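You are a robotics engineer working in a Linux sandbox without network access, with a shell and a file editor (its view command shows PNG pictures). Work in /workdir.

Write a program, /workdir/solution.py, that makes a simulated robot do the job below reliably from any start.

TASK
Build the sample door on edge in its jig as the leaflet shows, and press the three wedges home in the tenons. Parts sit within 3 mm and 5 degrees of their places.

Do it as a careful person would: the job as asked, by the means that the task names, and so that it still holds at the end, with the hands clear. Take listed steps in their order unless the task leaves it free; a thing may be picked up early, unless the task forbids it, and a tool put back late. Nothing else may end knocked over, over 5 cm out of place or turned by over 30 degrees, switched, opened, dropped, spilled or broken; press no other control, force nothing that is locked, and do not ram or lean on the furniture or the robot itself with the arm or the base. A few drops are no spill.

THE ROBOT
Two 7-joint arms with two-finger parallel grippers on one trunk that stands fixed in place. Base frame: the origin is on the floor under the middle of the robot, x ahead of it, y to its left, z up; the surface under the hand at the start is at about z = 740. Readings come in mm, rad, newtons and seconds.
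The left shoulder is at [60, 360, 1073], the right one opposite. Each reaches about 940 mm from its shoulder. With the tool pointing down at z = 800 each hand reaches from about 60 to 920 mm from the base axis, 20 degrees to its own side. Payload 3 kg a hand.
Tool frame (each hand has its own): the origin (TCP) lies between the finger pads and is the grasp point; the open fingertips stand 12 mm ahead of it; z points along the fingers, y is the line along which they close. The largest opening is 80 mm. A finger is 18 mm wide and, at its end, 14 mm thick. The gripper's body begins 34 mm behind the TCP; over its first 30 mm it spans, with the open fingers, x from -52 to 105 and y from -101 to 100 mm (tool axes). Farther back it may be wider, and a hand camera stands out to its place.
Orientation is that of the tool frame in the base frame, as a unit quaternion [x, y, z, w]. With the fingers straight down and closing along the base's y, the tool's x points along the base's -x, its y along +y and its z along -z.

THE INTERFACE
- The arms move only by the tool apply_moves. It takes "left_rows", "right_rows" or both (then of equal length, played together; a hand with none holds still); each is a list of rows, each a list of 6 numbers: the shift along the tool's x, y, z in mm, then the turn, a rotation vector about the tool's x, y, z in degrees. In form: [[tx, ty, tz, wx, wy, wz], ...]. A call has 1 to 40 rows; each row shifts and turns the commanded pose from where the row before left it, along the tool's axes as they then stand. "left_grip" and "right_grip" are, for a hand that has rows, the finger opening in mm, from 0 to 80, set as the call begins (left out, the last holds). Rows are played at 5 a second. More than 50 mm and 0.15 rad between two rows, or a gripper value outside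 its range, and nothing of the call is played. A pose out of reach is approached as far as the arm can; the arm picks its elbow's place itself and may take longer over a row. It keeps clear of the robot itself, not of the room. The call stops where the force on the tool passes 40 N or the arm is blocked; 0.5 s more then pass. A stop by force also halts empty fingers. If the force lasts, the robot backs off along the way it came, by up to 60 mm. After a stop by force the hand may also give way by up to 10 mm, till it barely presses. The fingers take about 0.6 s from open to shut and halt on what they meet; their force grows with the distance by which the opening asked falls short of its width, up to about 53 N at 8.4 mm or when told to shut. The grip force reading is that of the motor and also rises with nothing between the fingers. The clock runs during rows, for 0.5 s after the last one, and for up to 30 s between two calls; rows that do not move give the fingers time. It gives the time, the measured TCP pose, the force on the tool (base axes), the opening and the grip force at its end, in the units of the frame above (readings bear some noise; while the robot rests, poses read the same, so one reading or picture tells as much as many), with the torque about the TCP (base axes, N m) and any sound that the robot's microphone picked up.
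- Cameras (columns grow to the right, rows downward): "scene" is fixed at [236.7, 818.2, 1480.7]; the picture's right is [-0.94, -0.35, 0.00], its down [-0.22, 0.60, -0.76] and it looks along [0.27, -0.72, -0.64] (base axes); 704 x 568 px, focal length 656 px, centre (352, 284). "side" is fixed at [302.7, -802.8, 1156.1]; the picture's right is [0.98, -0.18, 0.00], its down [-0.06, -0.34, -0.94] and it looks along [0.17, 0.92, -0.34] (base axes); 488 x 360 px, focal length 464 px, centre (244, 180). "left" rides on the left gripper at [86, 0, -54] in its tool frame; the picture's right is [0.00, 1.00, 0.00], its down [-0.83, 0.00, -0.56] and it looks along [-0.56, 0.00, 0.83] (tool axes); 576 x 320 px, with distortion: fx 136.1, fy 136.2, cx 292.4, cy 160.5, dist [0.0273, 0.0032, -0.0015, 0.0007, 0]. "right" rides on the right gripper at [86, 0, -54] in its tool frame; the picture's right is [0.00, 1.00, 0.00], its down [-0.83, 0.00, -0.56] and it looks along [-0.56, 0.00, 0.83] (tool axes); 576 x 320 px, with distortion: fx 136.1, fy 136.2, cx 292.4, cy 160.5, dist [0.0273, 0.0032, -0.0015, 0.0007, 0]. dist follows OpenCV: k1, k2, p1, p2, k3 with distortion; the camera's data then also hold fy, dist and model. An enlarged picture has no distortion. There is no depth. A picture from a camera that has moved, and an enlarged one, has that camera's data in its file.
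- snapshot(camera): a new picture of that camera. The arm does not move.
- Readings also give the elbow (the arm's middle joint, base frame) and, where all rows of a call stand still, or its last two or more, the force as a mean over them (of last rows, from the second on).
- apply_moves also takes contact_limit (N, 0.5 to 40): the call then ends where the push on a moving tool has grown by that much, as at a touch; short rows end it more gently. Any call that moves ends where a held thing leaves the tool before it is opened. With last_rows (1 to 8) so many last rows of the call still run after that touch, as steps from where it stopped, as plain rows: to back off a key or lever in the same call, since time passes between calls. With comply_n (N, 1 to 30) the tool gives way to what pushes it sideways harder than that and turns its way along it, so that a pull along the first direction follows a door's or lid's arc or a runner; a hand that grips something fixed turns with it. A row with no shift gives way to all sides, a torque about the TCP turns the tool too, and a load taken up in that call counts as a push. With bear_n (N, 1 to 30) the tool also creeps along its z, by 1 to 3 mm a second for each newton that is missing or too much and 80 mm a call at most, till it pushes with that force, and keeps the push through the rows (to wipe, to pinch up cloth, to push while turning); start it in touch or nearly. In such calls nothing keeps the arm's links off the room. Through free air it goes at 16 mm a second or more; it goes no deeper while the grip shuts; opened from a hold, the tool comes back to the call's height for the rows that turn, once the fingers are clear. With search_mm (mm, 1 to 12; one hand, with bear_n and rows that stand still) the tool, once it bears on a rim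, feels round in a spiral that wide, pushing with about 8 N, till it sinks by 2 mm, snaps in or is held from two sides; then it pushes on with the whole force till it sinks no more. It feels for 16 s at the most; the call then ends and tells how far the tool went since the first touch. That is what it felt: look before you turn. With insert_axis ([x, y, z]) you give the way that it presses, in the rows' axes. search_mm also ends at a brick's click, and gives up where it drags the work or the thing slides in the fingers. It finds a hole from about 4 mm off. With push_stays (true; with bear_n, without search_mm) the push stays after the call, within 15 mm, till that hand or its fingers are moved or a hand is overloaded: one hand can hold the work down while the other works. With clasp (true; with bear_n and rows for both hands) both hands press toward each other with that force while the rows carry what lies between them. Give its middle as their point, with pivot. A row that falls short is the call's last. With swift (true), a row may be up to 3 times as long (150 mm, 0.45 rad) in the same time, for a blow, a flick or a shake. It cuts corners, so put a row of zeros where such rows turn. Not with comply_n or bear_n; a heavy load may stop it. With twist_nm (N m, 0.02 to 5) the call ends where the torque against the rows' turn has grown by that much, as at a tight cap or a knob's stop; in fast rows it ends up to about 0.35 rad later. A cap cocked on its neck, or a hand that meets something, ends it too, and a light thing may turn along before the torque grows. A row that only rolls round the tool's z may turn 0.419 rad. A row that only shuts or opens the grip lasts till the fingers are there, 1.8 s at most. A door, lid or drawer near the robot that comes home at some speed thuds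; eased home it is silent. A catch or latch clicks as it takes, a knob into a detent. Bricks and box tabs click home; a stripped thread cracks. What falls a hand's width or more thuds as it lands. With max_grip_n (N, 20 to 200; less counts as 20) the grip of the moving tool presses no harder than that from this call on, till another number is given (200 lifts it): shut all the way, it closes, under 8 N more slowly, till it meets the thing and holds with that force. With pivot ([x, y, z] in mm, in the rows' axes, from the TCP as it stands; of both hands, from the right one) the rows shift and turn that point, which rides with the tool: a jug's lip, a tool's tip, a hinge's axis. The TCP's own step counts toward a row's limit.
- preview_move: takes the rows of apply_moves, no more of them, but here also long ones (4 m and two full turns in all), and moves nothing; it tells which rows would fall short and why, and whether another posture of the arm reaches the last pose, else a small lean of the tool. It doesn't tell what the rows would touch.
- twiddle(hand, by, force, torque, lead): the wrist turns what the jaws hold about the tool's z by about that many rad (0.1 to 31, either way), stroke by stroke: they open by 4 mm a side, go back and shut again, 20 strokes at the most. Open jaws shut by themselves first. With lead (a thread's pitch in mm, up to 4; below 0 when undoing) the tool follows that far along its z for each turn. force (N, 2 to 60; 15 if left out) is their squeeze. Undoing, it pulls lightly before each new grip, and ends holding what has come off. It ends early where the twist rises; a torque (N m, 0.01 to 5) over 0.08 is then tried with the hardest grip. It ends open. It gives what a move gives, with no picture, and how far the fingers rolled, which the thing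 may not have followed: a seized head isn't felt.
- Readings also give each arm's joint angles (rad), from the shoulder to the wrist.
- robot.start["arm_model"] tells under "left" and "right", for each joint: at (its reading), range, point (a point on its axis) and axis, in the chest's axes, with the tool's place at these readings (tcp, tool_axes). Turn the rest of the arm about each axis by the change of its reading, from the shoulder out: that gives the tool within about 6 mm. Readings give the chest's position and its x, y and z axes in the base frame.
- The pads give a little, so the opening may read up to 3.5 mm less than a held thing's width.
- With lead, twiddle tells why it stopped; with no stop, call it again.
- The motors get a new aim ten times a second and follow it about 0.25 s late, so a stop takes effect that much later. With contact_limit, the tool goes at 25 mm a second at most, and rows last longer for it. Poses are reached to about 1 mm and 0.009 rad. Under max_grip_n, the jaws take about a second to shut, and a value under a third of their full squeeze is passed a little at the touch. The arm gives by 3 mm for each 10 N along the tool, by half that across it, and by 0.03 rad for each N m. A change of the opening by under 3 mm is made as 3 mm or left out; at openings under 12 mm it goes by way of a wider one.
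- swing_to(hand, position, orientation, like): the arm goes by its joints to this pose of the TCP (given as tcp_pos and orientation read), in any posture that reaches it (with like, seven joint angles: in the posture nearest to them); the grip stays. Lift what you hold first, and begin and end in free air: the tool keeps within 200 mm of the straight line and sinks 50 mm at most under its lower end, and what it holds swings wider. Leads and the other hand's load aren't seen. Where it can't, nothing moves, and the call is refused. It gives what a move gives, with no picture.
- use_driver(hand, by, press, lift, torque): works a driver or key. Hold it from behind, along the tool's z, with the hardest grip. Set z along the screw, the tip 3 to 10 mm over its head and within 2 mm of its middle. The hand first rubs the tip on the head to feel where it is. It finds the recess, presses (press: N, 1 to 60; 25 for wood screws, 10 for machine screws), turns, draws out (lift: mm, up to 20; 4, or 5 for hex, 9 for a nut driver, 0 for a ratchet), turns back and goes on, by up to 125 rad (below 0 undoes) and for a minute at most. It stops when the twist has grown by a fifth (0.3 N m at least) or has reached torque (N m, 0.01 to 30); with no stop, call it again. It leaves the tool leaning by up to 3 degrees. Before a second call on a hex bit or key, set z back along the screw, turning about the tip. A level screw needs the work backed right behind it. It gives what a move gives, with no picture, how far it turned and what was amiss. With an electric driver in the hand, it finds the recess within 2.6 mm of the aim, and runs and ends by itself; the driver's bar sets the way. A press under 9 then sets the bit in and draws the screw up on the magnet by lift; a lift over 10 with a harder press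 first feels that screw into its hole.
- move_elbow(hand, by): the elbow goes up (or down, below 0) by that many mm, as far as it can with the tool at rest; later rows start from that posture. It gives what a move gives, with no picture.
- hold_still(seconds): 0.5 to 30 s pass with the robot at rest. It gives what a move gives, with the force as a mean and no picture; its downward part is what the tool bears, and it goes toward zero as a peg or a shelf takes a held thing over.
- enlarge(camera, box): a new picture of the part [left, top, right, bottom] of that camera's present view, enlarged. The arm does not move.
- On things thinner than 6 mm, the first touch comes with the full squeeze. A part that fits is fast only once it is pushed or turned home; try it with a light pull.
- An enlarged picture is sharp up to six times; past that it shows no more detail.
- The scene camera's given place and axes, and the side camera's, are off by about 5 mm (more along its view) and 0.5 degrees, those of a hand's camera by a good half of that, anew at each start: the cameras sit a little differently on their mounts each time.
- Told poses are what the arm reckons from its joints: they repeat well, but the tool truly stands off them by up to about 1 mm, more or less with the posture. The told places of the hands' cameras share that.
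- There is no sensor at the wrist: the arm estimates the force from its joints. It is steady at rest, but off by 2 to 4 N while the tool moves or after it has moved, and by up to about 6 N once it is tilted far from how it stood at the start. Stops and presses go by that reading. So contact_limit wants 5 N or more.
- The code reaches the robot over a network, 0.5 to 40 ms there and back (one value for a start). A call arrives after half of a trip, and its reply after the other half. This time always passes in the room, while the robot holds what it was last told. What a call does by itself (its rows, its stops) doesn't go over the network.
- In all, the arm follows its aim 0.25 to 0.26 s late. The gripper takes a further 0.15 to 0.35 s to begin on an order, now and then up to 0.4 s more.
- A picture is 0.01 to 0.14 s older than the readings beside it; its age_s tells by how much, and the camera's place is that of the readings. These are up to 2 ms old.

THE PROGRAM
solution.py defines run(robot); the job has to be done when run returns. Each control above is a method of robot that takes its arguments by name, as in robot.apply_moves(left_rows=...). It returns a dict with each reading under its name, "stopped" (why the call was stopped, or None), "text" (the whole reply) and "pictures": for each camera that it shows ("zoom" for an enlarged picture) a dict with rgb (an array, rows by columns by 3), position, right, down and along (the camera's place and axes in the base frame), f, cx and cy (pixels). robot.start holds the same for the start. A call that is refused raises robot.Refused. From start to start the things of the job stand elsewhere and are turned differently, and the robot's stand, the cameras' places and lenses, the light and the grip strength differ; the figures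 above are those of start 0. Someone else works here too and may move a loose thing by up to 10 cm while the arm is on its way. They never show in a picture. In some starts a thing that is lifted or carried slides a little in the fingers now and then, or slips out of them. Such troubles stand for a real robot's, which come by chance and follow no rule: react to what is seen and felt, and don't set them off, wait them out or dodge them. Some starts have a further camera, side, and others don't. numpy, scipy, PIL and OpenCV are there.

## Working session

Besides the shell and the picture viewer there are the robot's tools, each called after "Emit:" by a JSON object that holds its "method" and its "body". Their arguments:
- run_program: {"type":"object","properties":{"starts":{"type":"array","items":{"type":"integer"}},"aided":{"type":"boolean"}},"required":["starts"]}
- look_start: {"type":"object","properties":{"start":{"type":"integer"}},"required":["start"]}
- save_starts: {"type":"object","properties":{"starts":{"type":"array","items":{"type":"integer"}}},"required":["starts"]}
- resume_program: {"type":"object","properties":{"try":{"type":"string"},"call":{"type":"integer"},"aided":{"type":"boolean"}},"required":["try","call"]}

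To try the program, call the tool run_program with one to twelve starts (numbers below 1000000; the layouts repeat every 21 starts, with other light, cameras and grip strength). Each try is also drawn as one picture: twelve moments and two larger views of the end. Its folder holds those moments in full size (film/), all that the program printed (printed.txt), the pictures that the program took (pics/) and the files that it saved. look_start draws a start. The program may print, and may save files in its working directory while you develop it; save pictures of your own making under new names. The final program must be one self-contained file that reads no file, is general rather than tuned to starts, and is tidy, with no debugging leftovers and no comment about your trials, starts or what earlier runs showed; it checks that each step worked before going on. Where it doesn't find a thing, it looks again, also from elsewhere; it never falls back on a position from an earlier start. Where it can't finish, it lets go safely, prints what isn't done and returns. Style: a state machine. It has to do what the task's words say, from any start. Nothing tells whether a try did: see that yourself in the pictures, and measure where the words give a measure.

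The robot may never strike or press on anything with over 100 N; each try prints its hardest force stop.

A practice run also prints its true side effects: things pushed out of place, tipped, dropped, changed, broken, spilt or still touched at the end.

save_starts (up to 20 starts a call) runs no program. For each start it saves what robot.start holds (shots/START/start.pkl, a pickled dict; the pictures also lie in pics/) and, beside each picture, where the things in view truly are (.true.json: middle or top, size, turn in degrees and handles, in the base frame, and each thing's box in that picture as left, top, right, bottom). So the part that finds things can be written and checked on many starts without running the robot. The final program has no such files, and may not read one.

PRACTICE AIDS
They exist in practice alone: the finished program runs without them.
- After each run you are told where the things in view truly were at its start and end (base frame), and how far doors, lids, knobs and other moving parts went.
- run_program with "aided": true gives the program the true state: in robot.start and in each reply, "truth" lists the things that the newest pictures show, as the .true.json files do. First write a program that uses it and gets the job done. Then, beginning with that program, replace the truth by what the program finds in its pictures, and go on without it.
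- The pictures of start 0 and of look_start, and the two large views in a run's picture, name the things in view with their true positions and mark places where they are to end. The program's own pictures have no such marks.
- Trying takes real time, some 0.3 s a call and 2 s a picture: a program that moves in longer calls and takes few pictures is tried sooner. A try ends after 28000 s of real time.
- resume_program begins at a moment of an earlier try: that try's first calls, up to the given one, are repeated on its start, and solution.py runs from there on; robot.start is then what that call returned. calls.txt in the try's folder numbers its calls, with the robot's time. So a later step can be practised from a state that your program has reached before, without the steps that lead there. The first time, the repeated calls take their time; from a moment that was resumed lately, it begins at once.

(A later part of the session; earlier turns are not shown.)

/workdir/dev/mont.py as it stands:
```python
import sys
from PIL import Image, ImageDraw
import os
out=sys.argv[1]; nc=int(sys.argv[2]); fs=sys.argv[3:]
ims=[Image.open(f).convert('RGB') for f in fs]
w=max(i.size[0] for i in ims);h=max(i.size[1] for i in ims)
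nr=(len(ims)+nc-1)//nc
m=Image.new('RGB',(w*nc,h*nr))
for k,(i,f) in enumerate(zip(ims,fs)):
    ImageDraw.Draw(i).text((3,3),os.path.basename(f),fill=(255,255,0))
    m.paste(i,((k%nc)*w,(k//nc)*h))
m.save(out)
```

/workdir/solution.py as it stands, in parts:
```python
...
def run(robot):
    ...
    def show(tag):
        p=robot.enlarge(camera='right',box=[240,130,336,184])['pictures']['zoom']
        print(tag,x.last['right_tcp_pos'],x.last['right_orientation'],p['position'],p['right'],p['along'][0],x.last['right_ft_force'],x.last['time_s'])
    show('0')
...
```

Emit:
{"method": "run_program", "body": {"starts": [0]}}

```text
start 0: the program ran to its end; ended at 33 s after 62 calls; force stops 0; side effects: none; picture: runs/005_start0/film.png
truly, at the start (base frame, mm): hinge stile middle [429.0, -32.0, 758.0], turned -94.0 degrees; lock stile middle [348.0, 51.0, 758.0], turned -81.0 degrees; end rail middle [729.0, 436.0, 751.0], turned 28.0 degrees; lock rail middle [409.0, 184.0, 751.0], turned 59.0 degrees; end rail middle [654.0, 45.0, 751.0], turned 16.0 degrees; red door board middle [401.0, -280.0, 767.0], turned -90.0 degrees; red door board middle [533.0, -280.0, 767.0], turned -90.0 degrees; white door board middle [489.0, -280.0, 767.0], turned -90.0 degrees; white door board middle [621.0, -280.0, 767.0], turned -90.0 degrees; red door board middle [445.0, -280.0, 767.0], turned -90.0 degrees; red door board middle [577.0, -280.0, 767.0], turned -90.0 degrees; tenon wedge middle [468.0, 425.0, 763.0], turned -90.0 degrees; tenon wedge middle [516.0, 425.0, 763.0], turned -90.0 degrees; tenon wedge middle [564.0, 425.0, 763.0], turned -90.0 degrees; mitred side middle [521.0, -533.0, 751.0], turned 0.0 degrees; leaflet middle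 [795.0, 9.0, 873.0], turned -91.0 degrees
truly, at the end (base frame, mm): hinge stile middle [429.0, -32.0, 758.0], turned -94.0 degrees; lock stile middle [348.0, 51.0, 758.0], turned -81.0 degrees; end rail middle [729.0, 436.0, 751.0], turned 28.0 degrees; lock rail middle [409.0, 184.0, 751.0], turned 59.0 degrees; end rail middle [654.0, 45.0, 751.0], turned 16.0 degrees; red door board middle [401.0, -280.0, 767.0], turned -90.0 degrees; red door board middle [533.0, -280.0, 767.0], turned -90.0 degrees; white door board middle [489.0, -280.0, 767.0], turned -90.0 degrees; white door board middle [621.0, -280.0, 767.0], turned -90.0 degrees; red door board middle [445.0, -280.0, 767.0], turned -90.0 degrees; red door board middle [577.0, -280.0, 767.0], turned -90.0 degrees; tenon wedge middle [468.0, 425.0, 763.0], turned -90.0 degrees; tenon wedge middle [516.0, 425.0, 763.0], turned -90.0 degrees; tenon wedge middle [564.0, 425.0, 763.0], turned -90.0 degrees; leaflet middle [795.0, 9.0, 873.0], turned -91.0 degrees; mitred side middle [521.0, -533.0, 751.0], turned 0.0 degrees
0, -0.3, 0, 0, 0, 0] [480.0, -199.8, 900.0] [-0.002, 1.0, 0.0, 0.0] [ 393.2 -200.5  954.8] [-0.0027  1.      0.0022] 0.5625 [0.5, -2.6, 0.3] 21.6
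[1, 0, 0, 0, 0, 0] [479.1, -200.1, 900.1] [-0.002, 1.0, 0.0, 0.001] [ 392.4 -200.7  954.9] [-0.0029  1.      0.0022] 0.5627 [0.7, -3.0, 0.5] 22.3
[-1, 0, 0, 0, 0, 0] [480.0, -199.7, 900.0] [-0.002, 1.0, 0.0, 0.0] [ 393.3 -200.4  955. ] [-0.0026  1.      0.0019] 0.5624 [-0.1, -1.4, 0.7] 23.1
[0, 0, 0.5, 0, 0, 0] [480.0, -199.7, 900.0] [-0.002, 1.0, 0.0, 0.0] [ 393.3 -200.5  955. ] [-0.0026  1.      0.002 ] 0.5625 [-0.1, -1.4, 0.7] 23.8
[0, 0, -0.5, 0, 0, 0] [480.0, -199.7, 900.0] [-0.002, 1.0, 0.0, 0.0] [ 393.3 -200.4  955. ] [-0.0026  1.      0.002 ] 0.5625 [-0.1, -1.4, 0.6] 24.6
[0, 0, 0, 0, 0, 0.2] [480.0, -199.7, 900.0] [-0.002, 1.0, 0.0, 0.0] [ 393.3 -200.4  955. ] [-0.0026  1.      0.002 ] 0.5625 [-0.1, -1.5, 0.8] 25.3
[0, 0, 0, 0, 0, 0.2] [480.0, -199.7, 900.0] [-0.002, 1.0, 0.0, 0.0] [ 393.3 -200.5  955. ] [-0.0026  1.      0.002 ] 0.5625 [-0.1, -1.4, 0.6] 26.0
[0, 0, 0, 0, 0, -0.2] [480.0, -199.7, 900.0] [-0.002, 1.0, 0.0, 0.0] [ 393.3 -200.4  955. ] [-0.0026  1.      0.002 ] 0.5625 [0.0, -1.4, 0.7] 26.7
[0, 0, 0, 0, 0, -0.2] [480.0, -199.7, 900.0] [-0.002, 1.0, 0.0, 0.0] [ 393.3 -200.4  955. ] [-0.0026  1.      0.002 ] 0.5625 [-0.1, -1.5, 0.8] 27.5
[0, 0, 0, 0, 0.2, 0] [480.0, -199.7, 900.0] [-0.002, 1.0, 0.0, 0.0] [ 393.3 -200.5  955. ] [-0.0026  1.      0.002 ] 0.5625 [0.0, -1.5, 0.6] 28.2
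[0, 0, 0, 0, -0.2, 0] [480.0, -199.7, 900.0] [-0.002, 1.0, 0.0, 0.0] [ 393.3 -200.5  955. ] [-0.0026  1.      0.002 ] 0.5625 [0.0, -1.5, 0.8] 28.9
[0, 0, 0, 0.2, 0, 0] [480.0, -199.7, 900.0] [-0.002, 1.0, 0.0, 0.0] [ 393.3 -200.4  955. ] [-0.0026  1.      0.002 ] 0.5625 [-0.1, -1.4, 0.7] 29.7
[0, 0, 0, -0.2, 0, 0] [480.0, -199.7, 900.0] [-0.002, 1.0, 0.0, 0.0] [ 393.3 -200.5  955. ] [-0.0026  1.      0.002 ] 0.5625 [0.0, -1.5, 0.8] 30.4
[0, 30, 0, 0, 0, 0] [479.6, -170.4, 900.0] [-0.001, 1.0, -0.001, 0.0] [ 393.1 -170.8  954.8] [-1.6e-03  1.0e+00  4.0e-04] 0.5619 [-0.5, -2.6, 2.2] 31.1
[0, 0, 0, 0, 0, 0] [479.7, -170.5, 900.0] [-0.001, 1.0, 0.0, 0.0] [ 393.  -171.2  955. ] [-0.0022  1.      0.002 ] 0.563 [-0.7, -2.4, 2.2] 31.9
[0, -30, 0, 0, 0, 0] [480.1, -200.0, 899.9] [-0.002, 1.0, 0.001, 0.001] [ 393.1 -201.2  954.9] [-0.0035  1.      0.0035] 0.5634 [0.0, -1.9, 0.9] 32.6
[0, 0, 0, 0, 0, 0] [480.0, -199.8, 899.8] [-0.002, 1.0, 0.0, 0.0] [ 393.1 -200.6  954.9] [-0.0027  1.      0.002 ] 0.5624 [-0.3, -1.8, 0.6] 33.4
```

```bash
cd /workdir; D=$(ls -d runs/*|tail -1); cut -c1-900 $D/printed.txt | grep -v 'times;' | grep -v '^left\|^chest'; Z=($D/pics/*zoom.png); python3 dev/mont.py pics/m0.png 3 ${Z[@]:0:6}
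```

```text
go right [ 480. -200.  900.] err [-0.2  0.3 -0.4] [ 0.   -0.11  0.  ] None [0.4, -1.9, 3.8] 80.0 1.8
go left [480.  107.1 980.9] err [-0.2  0.1 -0.3] [-0.   -0.07  0.04] None [-2.0, -1.4, 2.0] 80.0 5.3
go right [ 480. -200.  900.] err [ 0.2  0.2 -0.1] [-0.08  0.24  0.16] None [-2.9, -1.6, 1.0] 80.0 8.6
go right [ 480.2 -199.8  899.9] err [0. 0. 0.] [0. 0. 0.] None [-2.9, -1.7, 0.9] 9.0 10.2
time_s: 11.7
right_tcp_pos: [480.2, -199.8, 899.9]
right_orientation: [0.708, -0.706, -0.001, 0.002]
right_ft_force: [-3.0, -1.7, 1.0]
right_mean force: [-2.93, -1.68, 1.04]
right_wrist_torque: [0.29, -0.37, -0.07]
right_gripper_width: 9.0
right_gripper_force: 0.0
right_joint angles: [0.176, 0.016, 0.187, 2.562, -0.005, 0.567, -1.204]
right_elbow: [142.0, -329.9, 1387.9]
go right [ 480. -200.  900.] err [0.1 0.2 0. ] [ 0.    0.   -0.46] None [0.0, -0.6, -0.1] 80.0 15.0
go right [ 480. -200.  900.] err [0.1 0.2 0. ] [0.   0.   0.23] None [0.4, -1.9, -0.5] 80.0 15.8
0 [480.1, -199.8, 900.0] [-0.002, 1.0, 0.0, 0.0] [ 393.4 -200.6  954.7] [-0.0031  1.      0.0022] 0.5629 [0.4, -1.9, -0.5] 15.8
[0, 0, 0, 0, 0, 0] [480.1, -199.8, 900.0] [-0.002, 1.0, 0.0, 0.0] [ 393.4 -200.6  954.7] [-0.003   1.      0.0022] 0.5629 [0.4, -1.9, -0.4] 16.5
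[0, 0, 0, 0, 0, 0] [480.1, -199.8, 900.0] [-0.002, 1.0, 0.0, 0.0] [ 393.4 -200.6  954.7] [-0.003   1.      0.0022] 0.5629 [0.4, -1.9, -0.4] 17.2
[0, 0.3, 0, 0, 0, 0] [480.1, -199.8, 900.0] [-0.002, 1.0, 0.0, 0.0] [ 393.4 -200.6  954.7] [-0.003   1.      0.0022] 0.5629 [0.4, -1.9, -0.3] 17.9
[0, 0.3, 0, 0, 0, 0] [480.1, -199.8, 900.0] [-0.002, 1.0, 0.0, 0.0] [ 393.4 -200.6  954.7] [-0.003   1.      0.0022] 0.5629 [0.4, -1.8, -0.4] 18.7
[0, 0.3, 0, 0, 0, 0] [479.7, -198.9, 899.9] [-0.002, 1.0, 0.0, 0.0] [ 393.  -199.4  954.7] [-0.0026  1.      0.0021] 0.5626 [0.5, -2.5, -0.6] 19.4
[0, -0.3, 0, 0, 0, 0] [480.0, -199.9, 900.0] [-0.002, 1.0, 0.0, 0.0] [ 393.3 -200.6  954.8] [-0.0027  1.      0.0023] 0.5624 [0.4, -2.6, 0.4] 20.1
[0, -0.3, 0, 0, 0, 0] [480.0, -199.8, 900.0] [-0.002, 1.0, 0.0, 0.0] [ 393.2 -200.5  954.9] [-0.0027  1.      0.0022] 0.5625 [0.3, -2.6, 0.3] 20.9
[0, -0.3, 0, 0, 0, 0] [480.0, -199.8, 900.0] [-0.002, 1.0, 0.0, 0.0] [ 393.2 -200.5  954.8] [-0.0027  1.      0.0022] 0.5625 [0.5, -2.6, 0.3] 21.6
[1, 0, 0, 0, 0, 0] [479.1, -200.1, 900.1] [-0.002, 1.0, 0.0, 0.001] [ 392.4 -200.7  954.9] [-0.0029  1.      0.0022] 0.5627 [0.7, -3.0, 0.5] 22.3
[-1, 0, 0, 0, 0, 0] [480.0, -199.7, 900.0] [-0.002, 1.0, 0.0, 0.0] [ 393.3 -200.4  955. ] [-0.0026  1.      0.0019] 0.5624 [-0.1, -1.4, 0.7] 23.1
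[0, 0, 0.5, 0, 0, 0] [480.0, -199.7, 900.0] [-0.002, 1.0, 0.0, 0.0] [ 393.3 -200.5  955. ] [-0.0026  1.      0.002 ] 0.5625 [-0.1, -1.4, 0.7] 23.8
[0, 0, -0.5, 0, 0, 0] [480.0, -199.7, 900.0] [-0.002, 1.0, 0.0, 0.0] [ 393.3 -200.4  955. ] [-0.0026  1.      0.002 ] 0.5625 [-0.1, -1.4, 0.6] 24.6
[0, 0, 0, 0, 0, 0.2] [480.0, -199.7, 900.0] [-0.002, 1.0, 0.0, 0.0] [ 393.3 -200.4  955. ] [-0.0026  1.      0.002 ] 0.5625 [-0.1, -1.5, 0.8] 25.3
[0, 0, 0, 0, 0, 0.2] [480.0, -199.7, 900.0] [-0.002, 1.0, 0.0, 0.0] [ 393.3 -200.5  955. ] [-0.0026  1.      0.002 ] 0.5625 [-0.1, -1.4, 0.6] 26.0
[0, 0, 0, 0, 0, -0.2] [480.0, -199.7, 900.0] [-0.002, 1.0, 0.0, 0.0] [ 393.3 -200.4  955. ] [-0.0026  1.      0.002 ] 0.5625 [0.0, -1.4, 0.7] 26.7
[0, 0, 0, 0, 0, -0.2] [480.0, -199.7, 900.0] [-0.002, 1.0, 0.0, 0.0] [ 393.3 -200.4  955. ] [-0.0026  1.      0.002 ] 0.5625 [-0.1, -1.5, 0.8] 27.5
[0, 0, 0, 0, 0.2, 0] [480.0, -199.7, 900.0] [-0.002, 1.0, 0.0, 0.0] [ 393.3 -200.5  955. ] [-0.0026  1.      0.002 ] 0.5625 [0.0, -1.5, 0.6] 28.2
[0, 0, 0, 0, -0.2, 0] [480.0, -199.7, 900.0] [-0.002, 1.0, 0.0, 0.0] [ 393.3 -200.5  955. ] [-0.0026  1.      0.002 ] 0.5625 [0.0, -1.5, 0.8] 28.9
[0, 0, 0, 0.2, 0, 0] [480.0, -199.7, 900.0] [-0.002, 1.0, 0.0, 0.0] [ 393.3 -200.4  955. ] [-0.0026  1.      0.002 ] 0.5625 [-0.1, -1.4, 0.7] 29.7
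[0, 0, 0, -0.2, 0, 0] [480.0, -199.7, 900.0] [-0.002, 1.0, 0.0, 0.0] [ 393.3 -200.5  955. ] [-0.0026  1.      0.002 ] 0.5625 [0.0, -1.5, 0.8] 30.4
[0, 30, 0, 0, 0, 0] [479.6, -170.4, 900.0] [-0.001, 1.0, -0.001, 0.0] [ 393.1 -170.8  954.8] [-1.6e-03  1.0e+00  4.0e-04] 0.5619 [-0.5, -2.6, 2.2] 31.1
[0, 0, 0, 0, 0, 0] [479.7, -170.5, 900.0] [-0.001, 1.0, 0.0, 0.0] [ 393.  -171.2  955. ] [-0.0022  1.      0.002 ] 0.563 [-0.7, -2.4, 2.2] 31.9
[0, -30, 0, 0, 0, 0] [480.1, -200.0, 899.9] [-0.002, 1.0, 0.001, 0.001] [ 393.1 -201.2  954.9] [-0.0035  1.      0.0035] 0.5634 [0.0, -1.9, 0.9] 32.6
[0, 0, 0, 0, 0, 0] [480.0, -199.8, 899.8] [-0.002, 1.0, 0.0, 0.0] [ 393.1 -200.6  954.9] [-0.0027  1.      0.002 ] 0.5624 [-0.3, -1.8, 0.6] 33.4
```

View /workdir/pics/m0.png

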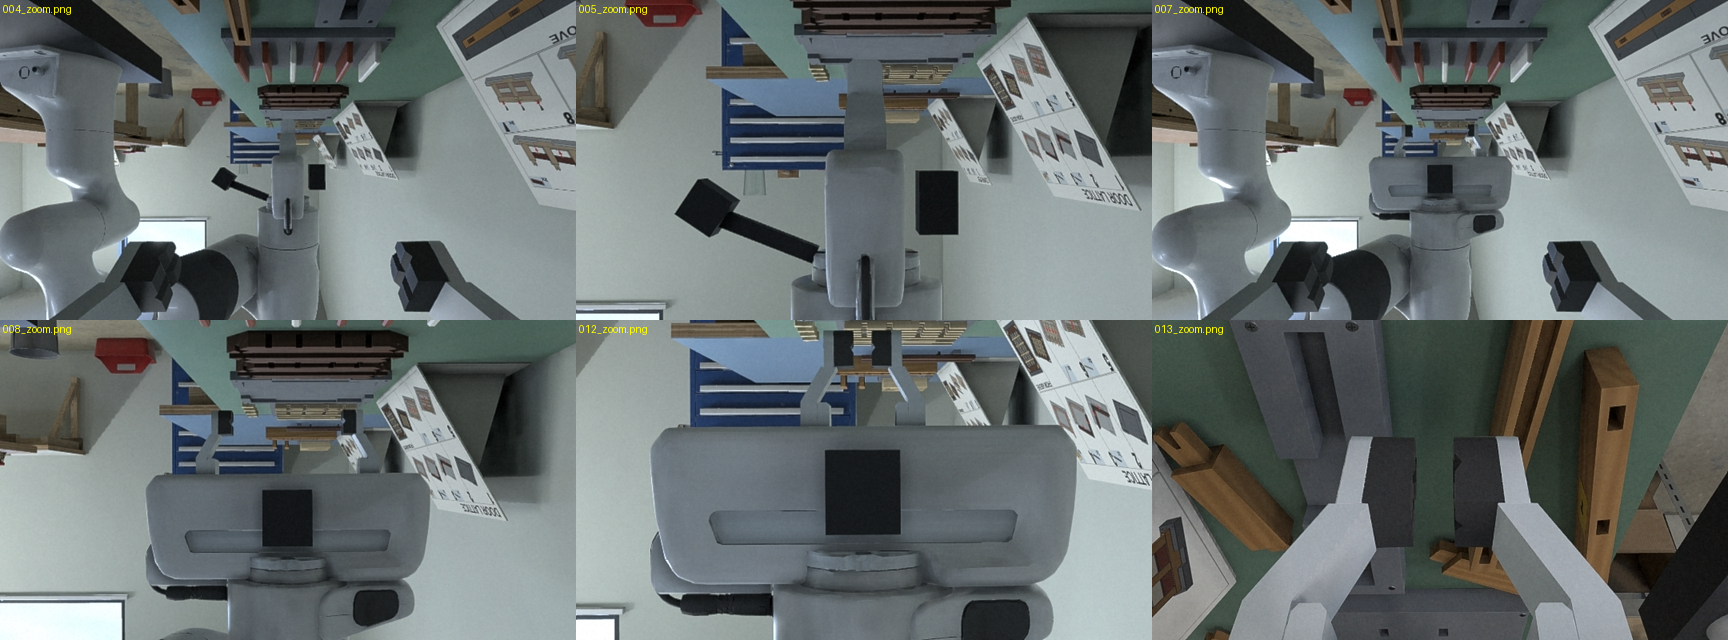

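```bash
cd /workdir
cat > src/00_head.py <<'E'
"""Build the sample door on edge in its jig and press the three wedges home.

The parts are known solids.  They are found by carving a voxel volume out of hand-camera
pictures and are then placed exactly by fitting their edges.  A state machine follows the
leaflet: hinge stile, three rails, red, white and red boards, lock stile, wedges.

Units are mm and rad unless a name says degrees.  Poses are 4 x 4 matrices; a twist is a
shift followed by a rotation vector.
"""
import itertools

import cv2
import numpy as np
from scipy import ndimage
from scipy.spatial import ConvexHull
from scipy.spatial.transform import Rotation

E
cat > src/10_geometry.py <<'E'

# ---------------------------------------------------------------- poses and solids

X, Y, Z = np.eye(3)


def unit(v):
    v = np.asarray(v, float)
    return v / np.maximum(np.linalg.norm(v, axis=-1, keepdims=True), 1e-12)


def frame(axes=None, place=(0, 0, 0)):
    pose = np.eye(4)
    if axes is not None:
        pose[:3, :3] = axes
    pose[:3, 3] = place
    return pose


def shift(x=0.0, y=0.0, z=0.0):
    return frame(None, (x, y, z))


def rotation(vector):
    return cv2.Rodrigues(np.array(vector, float))[0]


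def rotation_vector(axes):
    return Rotation.from_matrix(axes).as_rotvec()


def turn(axis, degrees):
    return frame(rotation(np.asarray(axis) * np.radians(degrees)))


def inverse(pose):
    return frame(pose[:3, :3].T, -pose[:3, :3].T @ pose[:3, 3])


def moved(pose, points):
    return np.asarray(points, float) @ pose[:3, :3].T + pose[:3, 3]


def raised(pose, height):
    return shift(z=height) @ pose


def from_twist(twist):
    return frame(rotation(twist[3:]), twist[:3])


def to_twist(pose):
    return np.r_[pose[:3, 3], rotation_vector(pose[:3, :3])]


def adjoint(pose):
    """Maps a small twist in the pose's own axes to one about the base's origin."""
    out = np.zeros((6, 6))
    out[:3, :3] = out[3:, 3:] = pose[:3, :3]
    out[:3, 3:] = np.cross(pose[:3, 3], pose[:3, :3].T).T
    return out


def apart(a, b):
    """Distance in mm and angle in degrees between two poses."""
    cosine = (np.trace(a[:3, :3].T @ b[:3, :3]) - 1) / 2
    return np.linalg.norm(a[:3, 3] - b[:3, 3]), np.degrees(np.arccos(np.clip(cosine, -1, 1)))


def between(a, b, step, degrees):
    """Poses along the straight way from a (left out) to b."""
    distance, angle = apart(a, b)
    count = int(max(1, np.ceil(distance / step), np.ceil(angle / degrees)))
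    spin = rotation_vector(a[:3, :3].T @ b[:3, :3])
    return [frame(a[:3, :3] @ rotation(spin * t), a[:3, 3] + (b[:3, 3] - a[:3, 3]) * t)
            for t in np.arange(1, count + 1) / count]


def block(x0, x1, y0, y1, z0, z1):
    return np.array(list(itertools.product((x0, x1), (y0, y1), (z0, z1))), float)


def loft(*levels):
    """Corners of stacked rectangles, each given as z, x0, x1, half its depth in y."""
    return np.array([(x, y, z) for z, x0, x1, half in levels
                     for x in (x0, x1) for y in (-half, half)], float)


def mirrored(pieces, axis):
    flip = np.where(np.arange(3) == axis, -1, 1)
    return list(pieces) + [piece * flip for piece in pieces]


def as_box(corners, pose=None):
    """A box as one row: middle, half sizes, axes."""
    pose = np.eye(4) if pose is None else pose
    low, high = corners.min(0), corners.max(0)
    return np.r_[moved(pose, (low + high) / 2), (high - low) / 2, pose[:3, :3].ravel()]


def moved_boxes(pose, boxes):
    axes = pose[:3, :3] @ boxes[:, 6:].reshape(-1, 3, 3)
    return np.hstack([moved(pose, boxes[:, :3]), boxes[:, 3:6], axes.reshape(-1, 9)])


def rod_box(a, b, radius):
    """A box round the line from a to b."""
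    along = unit(b - a)
    side = unit(np.cross(along, Z if abs(along[2]) < 0.9 else X))
    return np.r_[(a + b) / 2, radius, radius, np.linalg.norm(b - a) / 2,
                 np.column_stack([side, np.cross(along, side), along]).ravel()]


def box_gaps(first, second, far=60.0):
    """Lower bounds of the gaps between two sets of boxes, up to far; below 0 they overlap."""
    gaps = np.full((len(first), len(second)), far)
    axes_a, axes_b = first[:, 6:].reshape(-1, 3, 3), second[:, 6:].reshape(-1, 3, 3)
    reach_a = np.einsum("nij,nj->ni", np.abs(axes_a), first[:, 3:6])
    reach_b = np.einsum("nij,nj->ni", np.abs(axes_b), second[:, 3:6])
    offset = second[None, :, :3] - first[:, None, :3]
    i, j = np.nonzero((np.abs(offset) - reach_a[:, None] - reach_b[None]).max(2) < far)
    if len(i):
        back = axes_a[i].transpose(0, 2, 1)
        rel, t = back @ axes_b[j], (back @ offset[i, j, :, None])[..., 0]
        mag, a, b = np.abs(rel), first[i, 3:6], second[j, 3:6]
        face_a = np.abs(t) - a - (mag @ b[..., None])[..., 0]
        face_b = np.abs((t[:, None] @ rel)[:, 0]) - b - (a[:, None] @ mag)[:, 0]
        u, v = [1, 2, 0], [2, 0, 1]
        edge = (np.abs(t[:, v, None] * rel[:, u] - t[:, u, None] * rel[:, v])
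                - a[:, u, None] * mag[:, v] - a[:, v, None] * mag[:, u]
                - b[:, None, u] * mag[:, :, v] - b[:, None, v] * mag[:, :, u])
        length = np.sqrt(np.maximum(1 - rel ** 2, 1e-9))
        edge = np.where(length > 0.05, edge / length, -1e9).max((1, 2))
        gaps[i, j] = np.minimum(far, np.max([face_a.max(1), face_b.max(1), edge], axis=0))
    return gaps


def rays_into_boxes(origin, rays, boxes):
    """How far each ray goes until it enters one of the boxes."""
    if not len(boxes):
        return np.full(len(rays), np.inf)
    axes = boxes[:, 6:].reshape(-1, 3, 3)
    start = np.einsum("ki,kij->jk", origin - boxes[:, :3], axes)
    enter, leave = -np.inf, np.inf
    for j in range(3):
        rate = axes[:, :, j] @ rays.T
        rate = 1 / np.where(np.abs(rate) < 1e-9, 1e-9, rate)
        middle, spread = -start[j, :, None] * rate, boxes[:, 3 + j, None] * np.abs(rate)
        enter, leave = np.maximum(enter, middle - spread), np.minimum(leave, middle + spread)
    return np.where((enter < leave) & (enter > 0), enter, np.inf).min(0)


class Shape:
    """A solid made of convex pieces, with points along its edges and boxes round it."""

    def __init__(self, pieces, colour, boxes=None, lines=(), spacing=5.0):
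        self.pieces, self.colour = pieces, colour
        corners = np.vstack(pieces)
        self.low, self.high = corners.min(0), corners.max(0)
        self.corners = block(*np.column_stack([self.low, self.high]).ravel())
        self.boxes = np.array([as_box(corners)] if boxes is None else boxes)
        faces, segments = zip(*map(self.faces_and_edges, pieces))
        most = max(map(len, faces))
        self.planes = np.array([np.vstack([f] + [f[:1]] * (most - len(f))) for f in faces])
        points, tangents = self.along_edges(sum(segments, []), spacing)
        keep = self.on_crease(points, tangents)
        self.points, self.tangents = points[keep], tangents[keep]
        if len(lines):
            points, tangents = self.along_edges(np.asarray(lines, float), spacing)
            self.points = np.vstack([self.points, points])
            self.tangents = np.vstack([self.tangents, tangents])

    @staticmethod
    def faces_and_edges(corners):
        hull = ConvexHull(corners)
        edges = [corners[sorted(set(hull.simplices[i]) & set(hull.simplices[j]))]
                 for i, near in enumerate(hull.neighbors) for j in near
                 if i < j and hull.equations[i, :3] @ hull.equations[j, :3] < 0.999]
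        return np.unique(hull.equations.round(6), axis=0), edges

    @staticmethod
    def along_edges(segments, spacing):
        points, tangents = [], []
        for a, b in segments:
            length = np.linalg.norm(b - a)
            if length > 2.5:
                count = int(max(length / spacing, min(length / 2, 8), 1))
                points.append(a + np.outer((np.arange(count) + 0.5) / count, b - a))
                tangents.append(np.tile((b - a) / length, (count, 1)))
        points, tangents = np.vstack(points), np.vstack(tangents)
        first = np.sort(np.unique(points.round(1), axis=0, return_index=True)[1])
        return points[first], tangents[first]

    def on_crease(self, points, tangents):
        """True where the solid does not simply lie on one side of the point, or all round it."""
        u = unit(np.cross(tangents, (0.31, 0.57, 0.76)))
        v = np.cross(tangents, u)
        count = sum(self.outside(points + 0.2 * (np.cos(a) * u + np.sin(a) * v)) < 0
                    for a in np.arange(24) * np.pi / 12)
        return (np.abs(count - 12) > 1) & (count < 23)

    def outside(self, points):
        """Roughly how far the points lie outside the solid; below 0 they are inside."""
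        return (self.planes[..., :3] @ points.T + self.planes[..., 3:]).max(1).min(0)

    def cast(self, origin, rays):
        """How far each ray goes until it enters the solid."""
        rate = (self.planes[..., :3] @ rays.T).astype(np.float32)
        height = (self.planes[..., :3] @ origin + self.planes[..., 3]).astype(np.float32)
        rate[rate == 0] = 1e-9
        way = -height[..., None] / rate
        enter = np.where(rate < 0, way, 0).max(1)
        leave = np.where(rate > 0, way, np.inf).min(1)
        return np.where(enter < leave, enter, np.inf).min(0)

E
cat > dev/ortho.py <<'E'
import sys,json,numpy as np,cv2
def load(f):
    p=json.load(open(f.replace('.png','.json'))); p['rgb']=cv2.imread(f)[...,::-1].copy(); return p
def ortho(p,c,z,yaw,hx,hy,s=4):
    # picture of the plane z, centre c, horizontal axis at yaw
    u=np.array([np.cos(np.radians(yaw)),np.sin(np.radians(yaw)),0]); v=np.array([u[1],-u[0],0])
    a,b=np.meshgrid(np.arange(-hx*s,hx*s)/s,np.arange(-hy*s,hy*s)/s)
    P=np.r_[c,z]+a[...,None]*u+b[...,None]*v-p['position']
    d=P@p['along']; x=P@p['right']/d*p['f']+p['cx']-.5; y=P@p['down']/d*p['f']+p['cy']-.5
    im=cv2.remap(p['rgb'],x.astype('f4'),y.astype('f4'),cv2.INTER_CUBIC)
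    for t in range(-int(hx)//10*10,int(hx),10):
        cv2.line(im,(int((t+hx)*s),0),(int((t+hx)*s),8 if t%50 else 16),(255,255,0))
        if t%20==0: cv2.putText(im,str(t),(int((t+hx)*s)-8,28),0,.35,(255,255,0))
    for t in range(-int(hy)//10*10,int(hy),10):
        cv2.line(im,(0,int((t+hy)*s)),(8,int((t+hy)*s)),(255,255,0))
        if t%20==0: cv2.putText(im,str(t),(10,int((t+hy)*s)+3),0,.35,(255,255,0))
    return im
def stack(ims,out):
    w=max(i.shape[1] for i in ims)
    cv2.imwrite(out,np.vstack([np.pad(i,((0,2),(0,w-i.shape[1]),(0,0))) for i in ims])[...,::-1])
E
python3 - <<'E'
import sys; sys.path.insert(0,'dev')
from ortho import *
L=lambda n: load(f'runs/003_start0/pics/{n:03d}_zoom.png')
stack([ortho(L(4),[540,20],766,90,200,50),ortho(L(9),[429,-32],776,86,200,20),np.hstack([ortho(L(20),[516,275],764,0,170,80,3),ortho(L(24),[516,425],756,0,90,40,6)[:480,:580]]),ortho(L(30),[511,-280],757,0,150,80,3)],'pics/m0.png')
E
```

```text
(no output)
```

View /workdir/pics/m0.png

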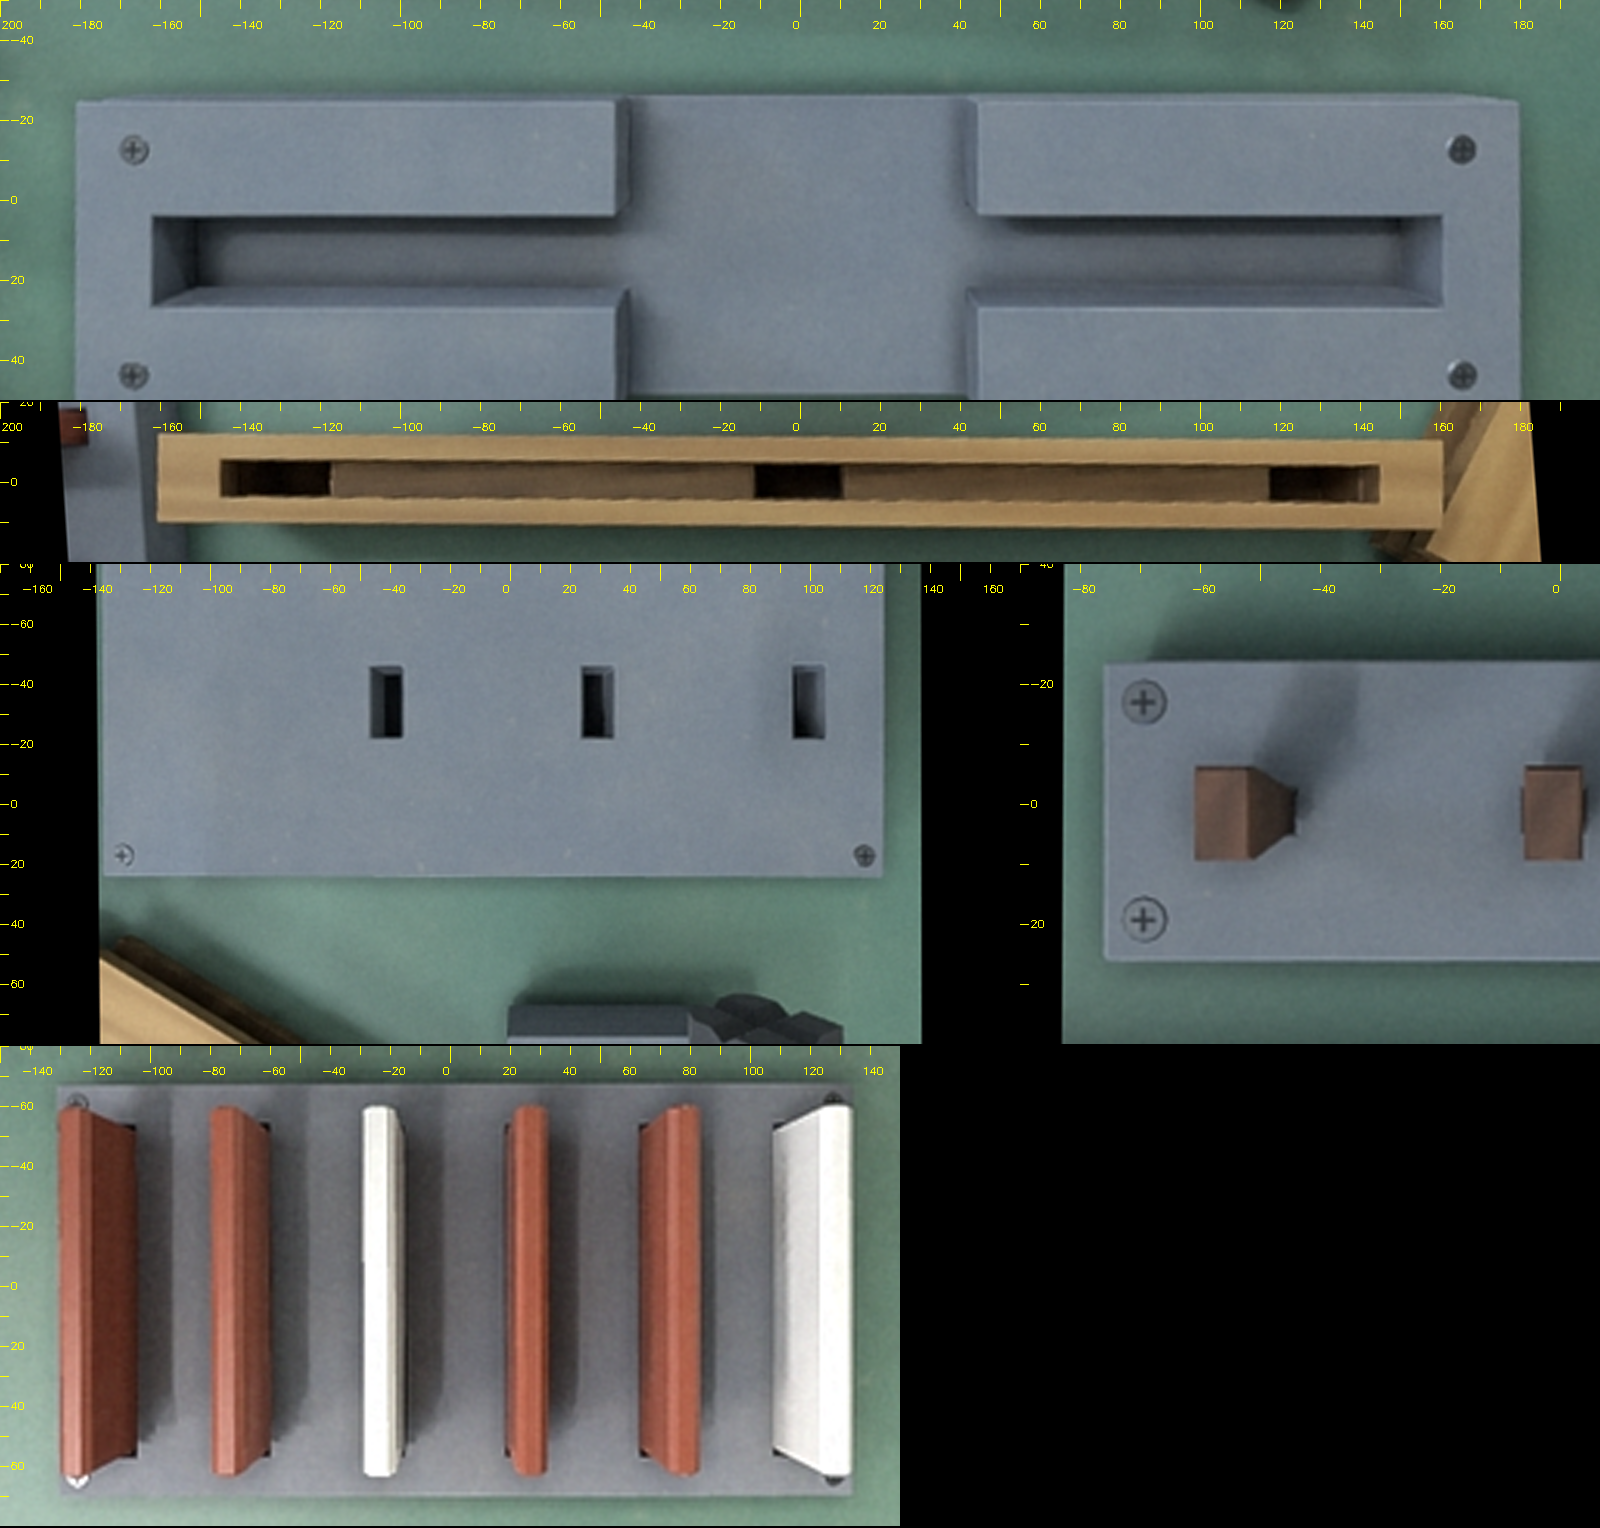

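```bash
cd /workdir; cat > dev/colors.py <<'E'
import pickle,json,numpy as np,cv2
np.set_printoptions(precision=2,suppress=True,linewidth=200)
for s in range(0,20):
    st=pickle.load(open(f'shots/{s}/start.pkl','rb'))
    th=json.load(open(f'shots/{s}/pics/000_left.true.json'))['things']
    w=min((t['centre'] for t in th if t['name']=='tenon wedge')); o=np.array([w[0]-468,w[1]-425,0])
    ls=[t for t in th if t['name']=='lock stile'][0]
    u=np.array([np.cos(np.radians(ls['yaw'])),np.sin(np.radians(ls['yaw'])),0])
    pts={'table':[o+[x,y,740] for x in (340,420,500,600) for y in (-400,-420,480,490)],'grey':[o+[x,y,764] for x in (410,440,510,580) for y in (280,340)],
      'wood':[np.array(ls['centre'])+[0,0,12]+u*k for k in range(-110,120,10) if abs(k)>20],'red':[o+[x,y,785] for x in (401,445,533,577) for y in (-300,-280,-260)],'white':[o+[x,y,785] for x in (489,621) for y in (-300,-280,-260)]}
    for c in ('left','right')[s%2:s%2+1]:
        p=st['pictures'][c]; out=''
        for k,P in pts.items():
            Q=(np.array(P)-p['position'])@np.array([p['right'],p['down'],p['along']]).T
            uv=cv2.projectPoints(Q,np.zeros(3),np.zeros(3),np.array([[p['f'],0,p['cx']],[0,p['fy'],p['cy']],[0,0,1]]),p['dist'])[0][:,0].astype(int)
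            ok=(uv[:,0]>0)&(uv[:,0]<576)&(uv[:,1]>0)&(uv[:,1]<200)
            if ok.sum()<2: out+=' '*24; continue
            r,g,b=np.log(np.median(p['rgb'][uv[ok,1],uv[ok,0]],0)+2.)
            out+=f' {k[:3]} {np.exp(g):3.0f} w{r-b:+.2f} g{g-(r+b)/2:+.2f}'
        print(s,c[0],p['rgb'].shape[:2],round(p['f']),out)
E
python3 dev/colors.py
```

```text
0 l (320, 576) 136  tab  99 w-0.19 g+0.18 gre  98 w-0.17 g+0.01                         red  88 w+0.57 g-0.15 whi 218 w-0.04 g+0.02
1 r (320, 576) 136  tab 118 w-0.12 g+0.18 gre  87 w-0.13 g+0.01                         red  78 w+0.70 g-0.18 whi 208 w+0.01 g+0.02
2 l (320, 576) 136  tab  76 w-0.02 g+0.21 gre  80 w-0.01 g+0.01 woo  96 w+0.68 g+0.06 red  87 w+0.68 g-0.14 whi 239 w+0.11 g+0.05
3 r (320, 576) 136  tab  87 w-0.15 g+0.20 gre  70 w-0.15 g-0.01 woo  76 w+0.67 g+0.09 red  65 w+0.62 g-0.13 whi 165 w-0.01 g+0.02
4 l (320, 576) 136  tab  99 w-0.01 g+0.19 gre  95 w+0.01 g-0.00                         red  86 w+0.72 g-0.14 whi 228 w+0.10 g+0.02
5 r (320, 576) 136  tab  88 w-0.10 g+0.19 gre  74 w-0.14 g-0.01 woo  87 w+0.67 g+0.07 red  71 w+0.56 g-0.15 whi 180 w+0.01 g+0.02
6 l (320, 576) 136  tab  84 w-0.12 g+0.19 gre  84 w-0.09 g-0.01                         red  85 w+0.46 g-0.16 whi 182 w+0.00 g+0.01
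7 r (320, 576) 136  tab 142 w+0.05 g+0.19 gre 100 w+0.08 g+0.00                         red  98 w+0.82 g-0.14 whi 247 w+0.14 g+0.03
8 l (320, 576) 136  tab  84 w-0.02 g+0.18 gre  87 w-0.01 g-0.02                         red  68 w+0.77 g-0.17 whi 189 w+0.10 g-0.00
9 r (320, 576) 136  tab 118 w-0.08 g+0.15 gre  86 w-0.08 g-0.02                         red  79 w+0.72 g-0.16 whi 211 w+0.03 g+0.00
10 l (320, 576) 136  tab  76 w-0.10 g+0.20 gre  91 w-0.17 g-0.00                         red  87 w+0.48 g-0.16 whi 217 w-0.04 g+0.03
11 r (320, 576) 136  tab  96 w-0.07 g+0.17 gre  70 w-0.01 g-0.01 woo  74 w+0.73 g+0.08 red  55 w+0.75 g-0.15 whi 155 w+0.06 g+0.02
12 l (320, 576) 136  tab  81 w-0.07 g+0.16 gre  74 w-0.08 g-0.01 woo  87 w+0.65 g+0.05 red  72 w+0.59 g-0.17 whi 169 w+0.02 g+0.00
13 r (320, 576) 136  tab 109 w+0.01 g+0.19 gre  93 w+0.00 g+0.00 woo 110 w+0.79 g+0.08 red  68 w+0.84 g-0.15 whi 174 w+0.10 g+0.00
14 l (320, 576) 136  tab  69 w-0.11 g+0.20 gre  69 w-0.12 g+0.01                         red  58 w+0.67 g-0.18 whi 162 w-0.01 g+0.02
15 r (320, 576) 136  tab  88 w-0.06 g+0.18 gre  74 w-0.05 g-0.01 woo  79 w+0.78 g+0.08 red  61 w+0.69 g-0.17 whi 162 w+0.09 g+0.01
16 l (320, 576) 136  tab  89 w+0.12 g+0.17 gre  91 w+0.15 g-0.01                                                 whi 206 w+0.24 g+0.00
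17 r (320, 576) 136  tab  95 w-0.12 g+0.20 gre  75 w-0.08 g+0.03 woo  87 w+0.67 g+0.09 red  63 w+0.68 g-0.14 whi 178 w+0.03 g+0.04
18 l (320, 576) 136  tab  60 w-0.03 g+0.23 gre  63 w-0.12 g-0.02                                                                        
19 r (320, 576) 136  tab  95 w-0.11 g+0.17 gre  71 w-0.07 g-0.01                         red  53 w+0.65 g-0.17 whi 152 w+0.03 g+0.01
```

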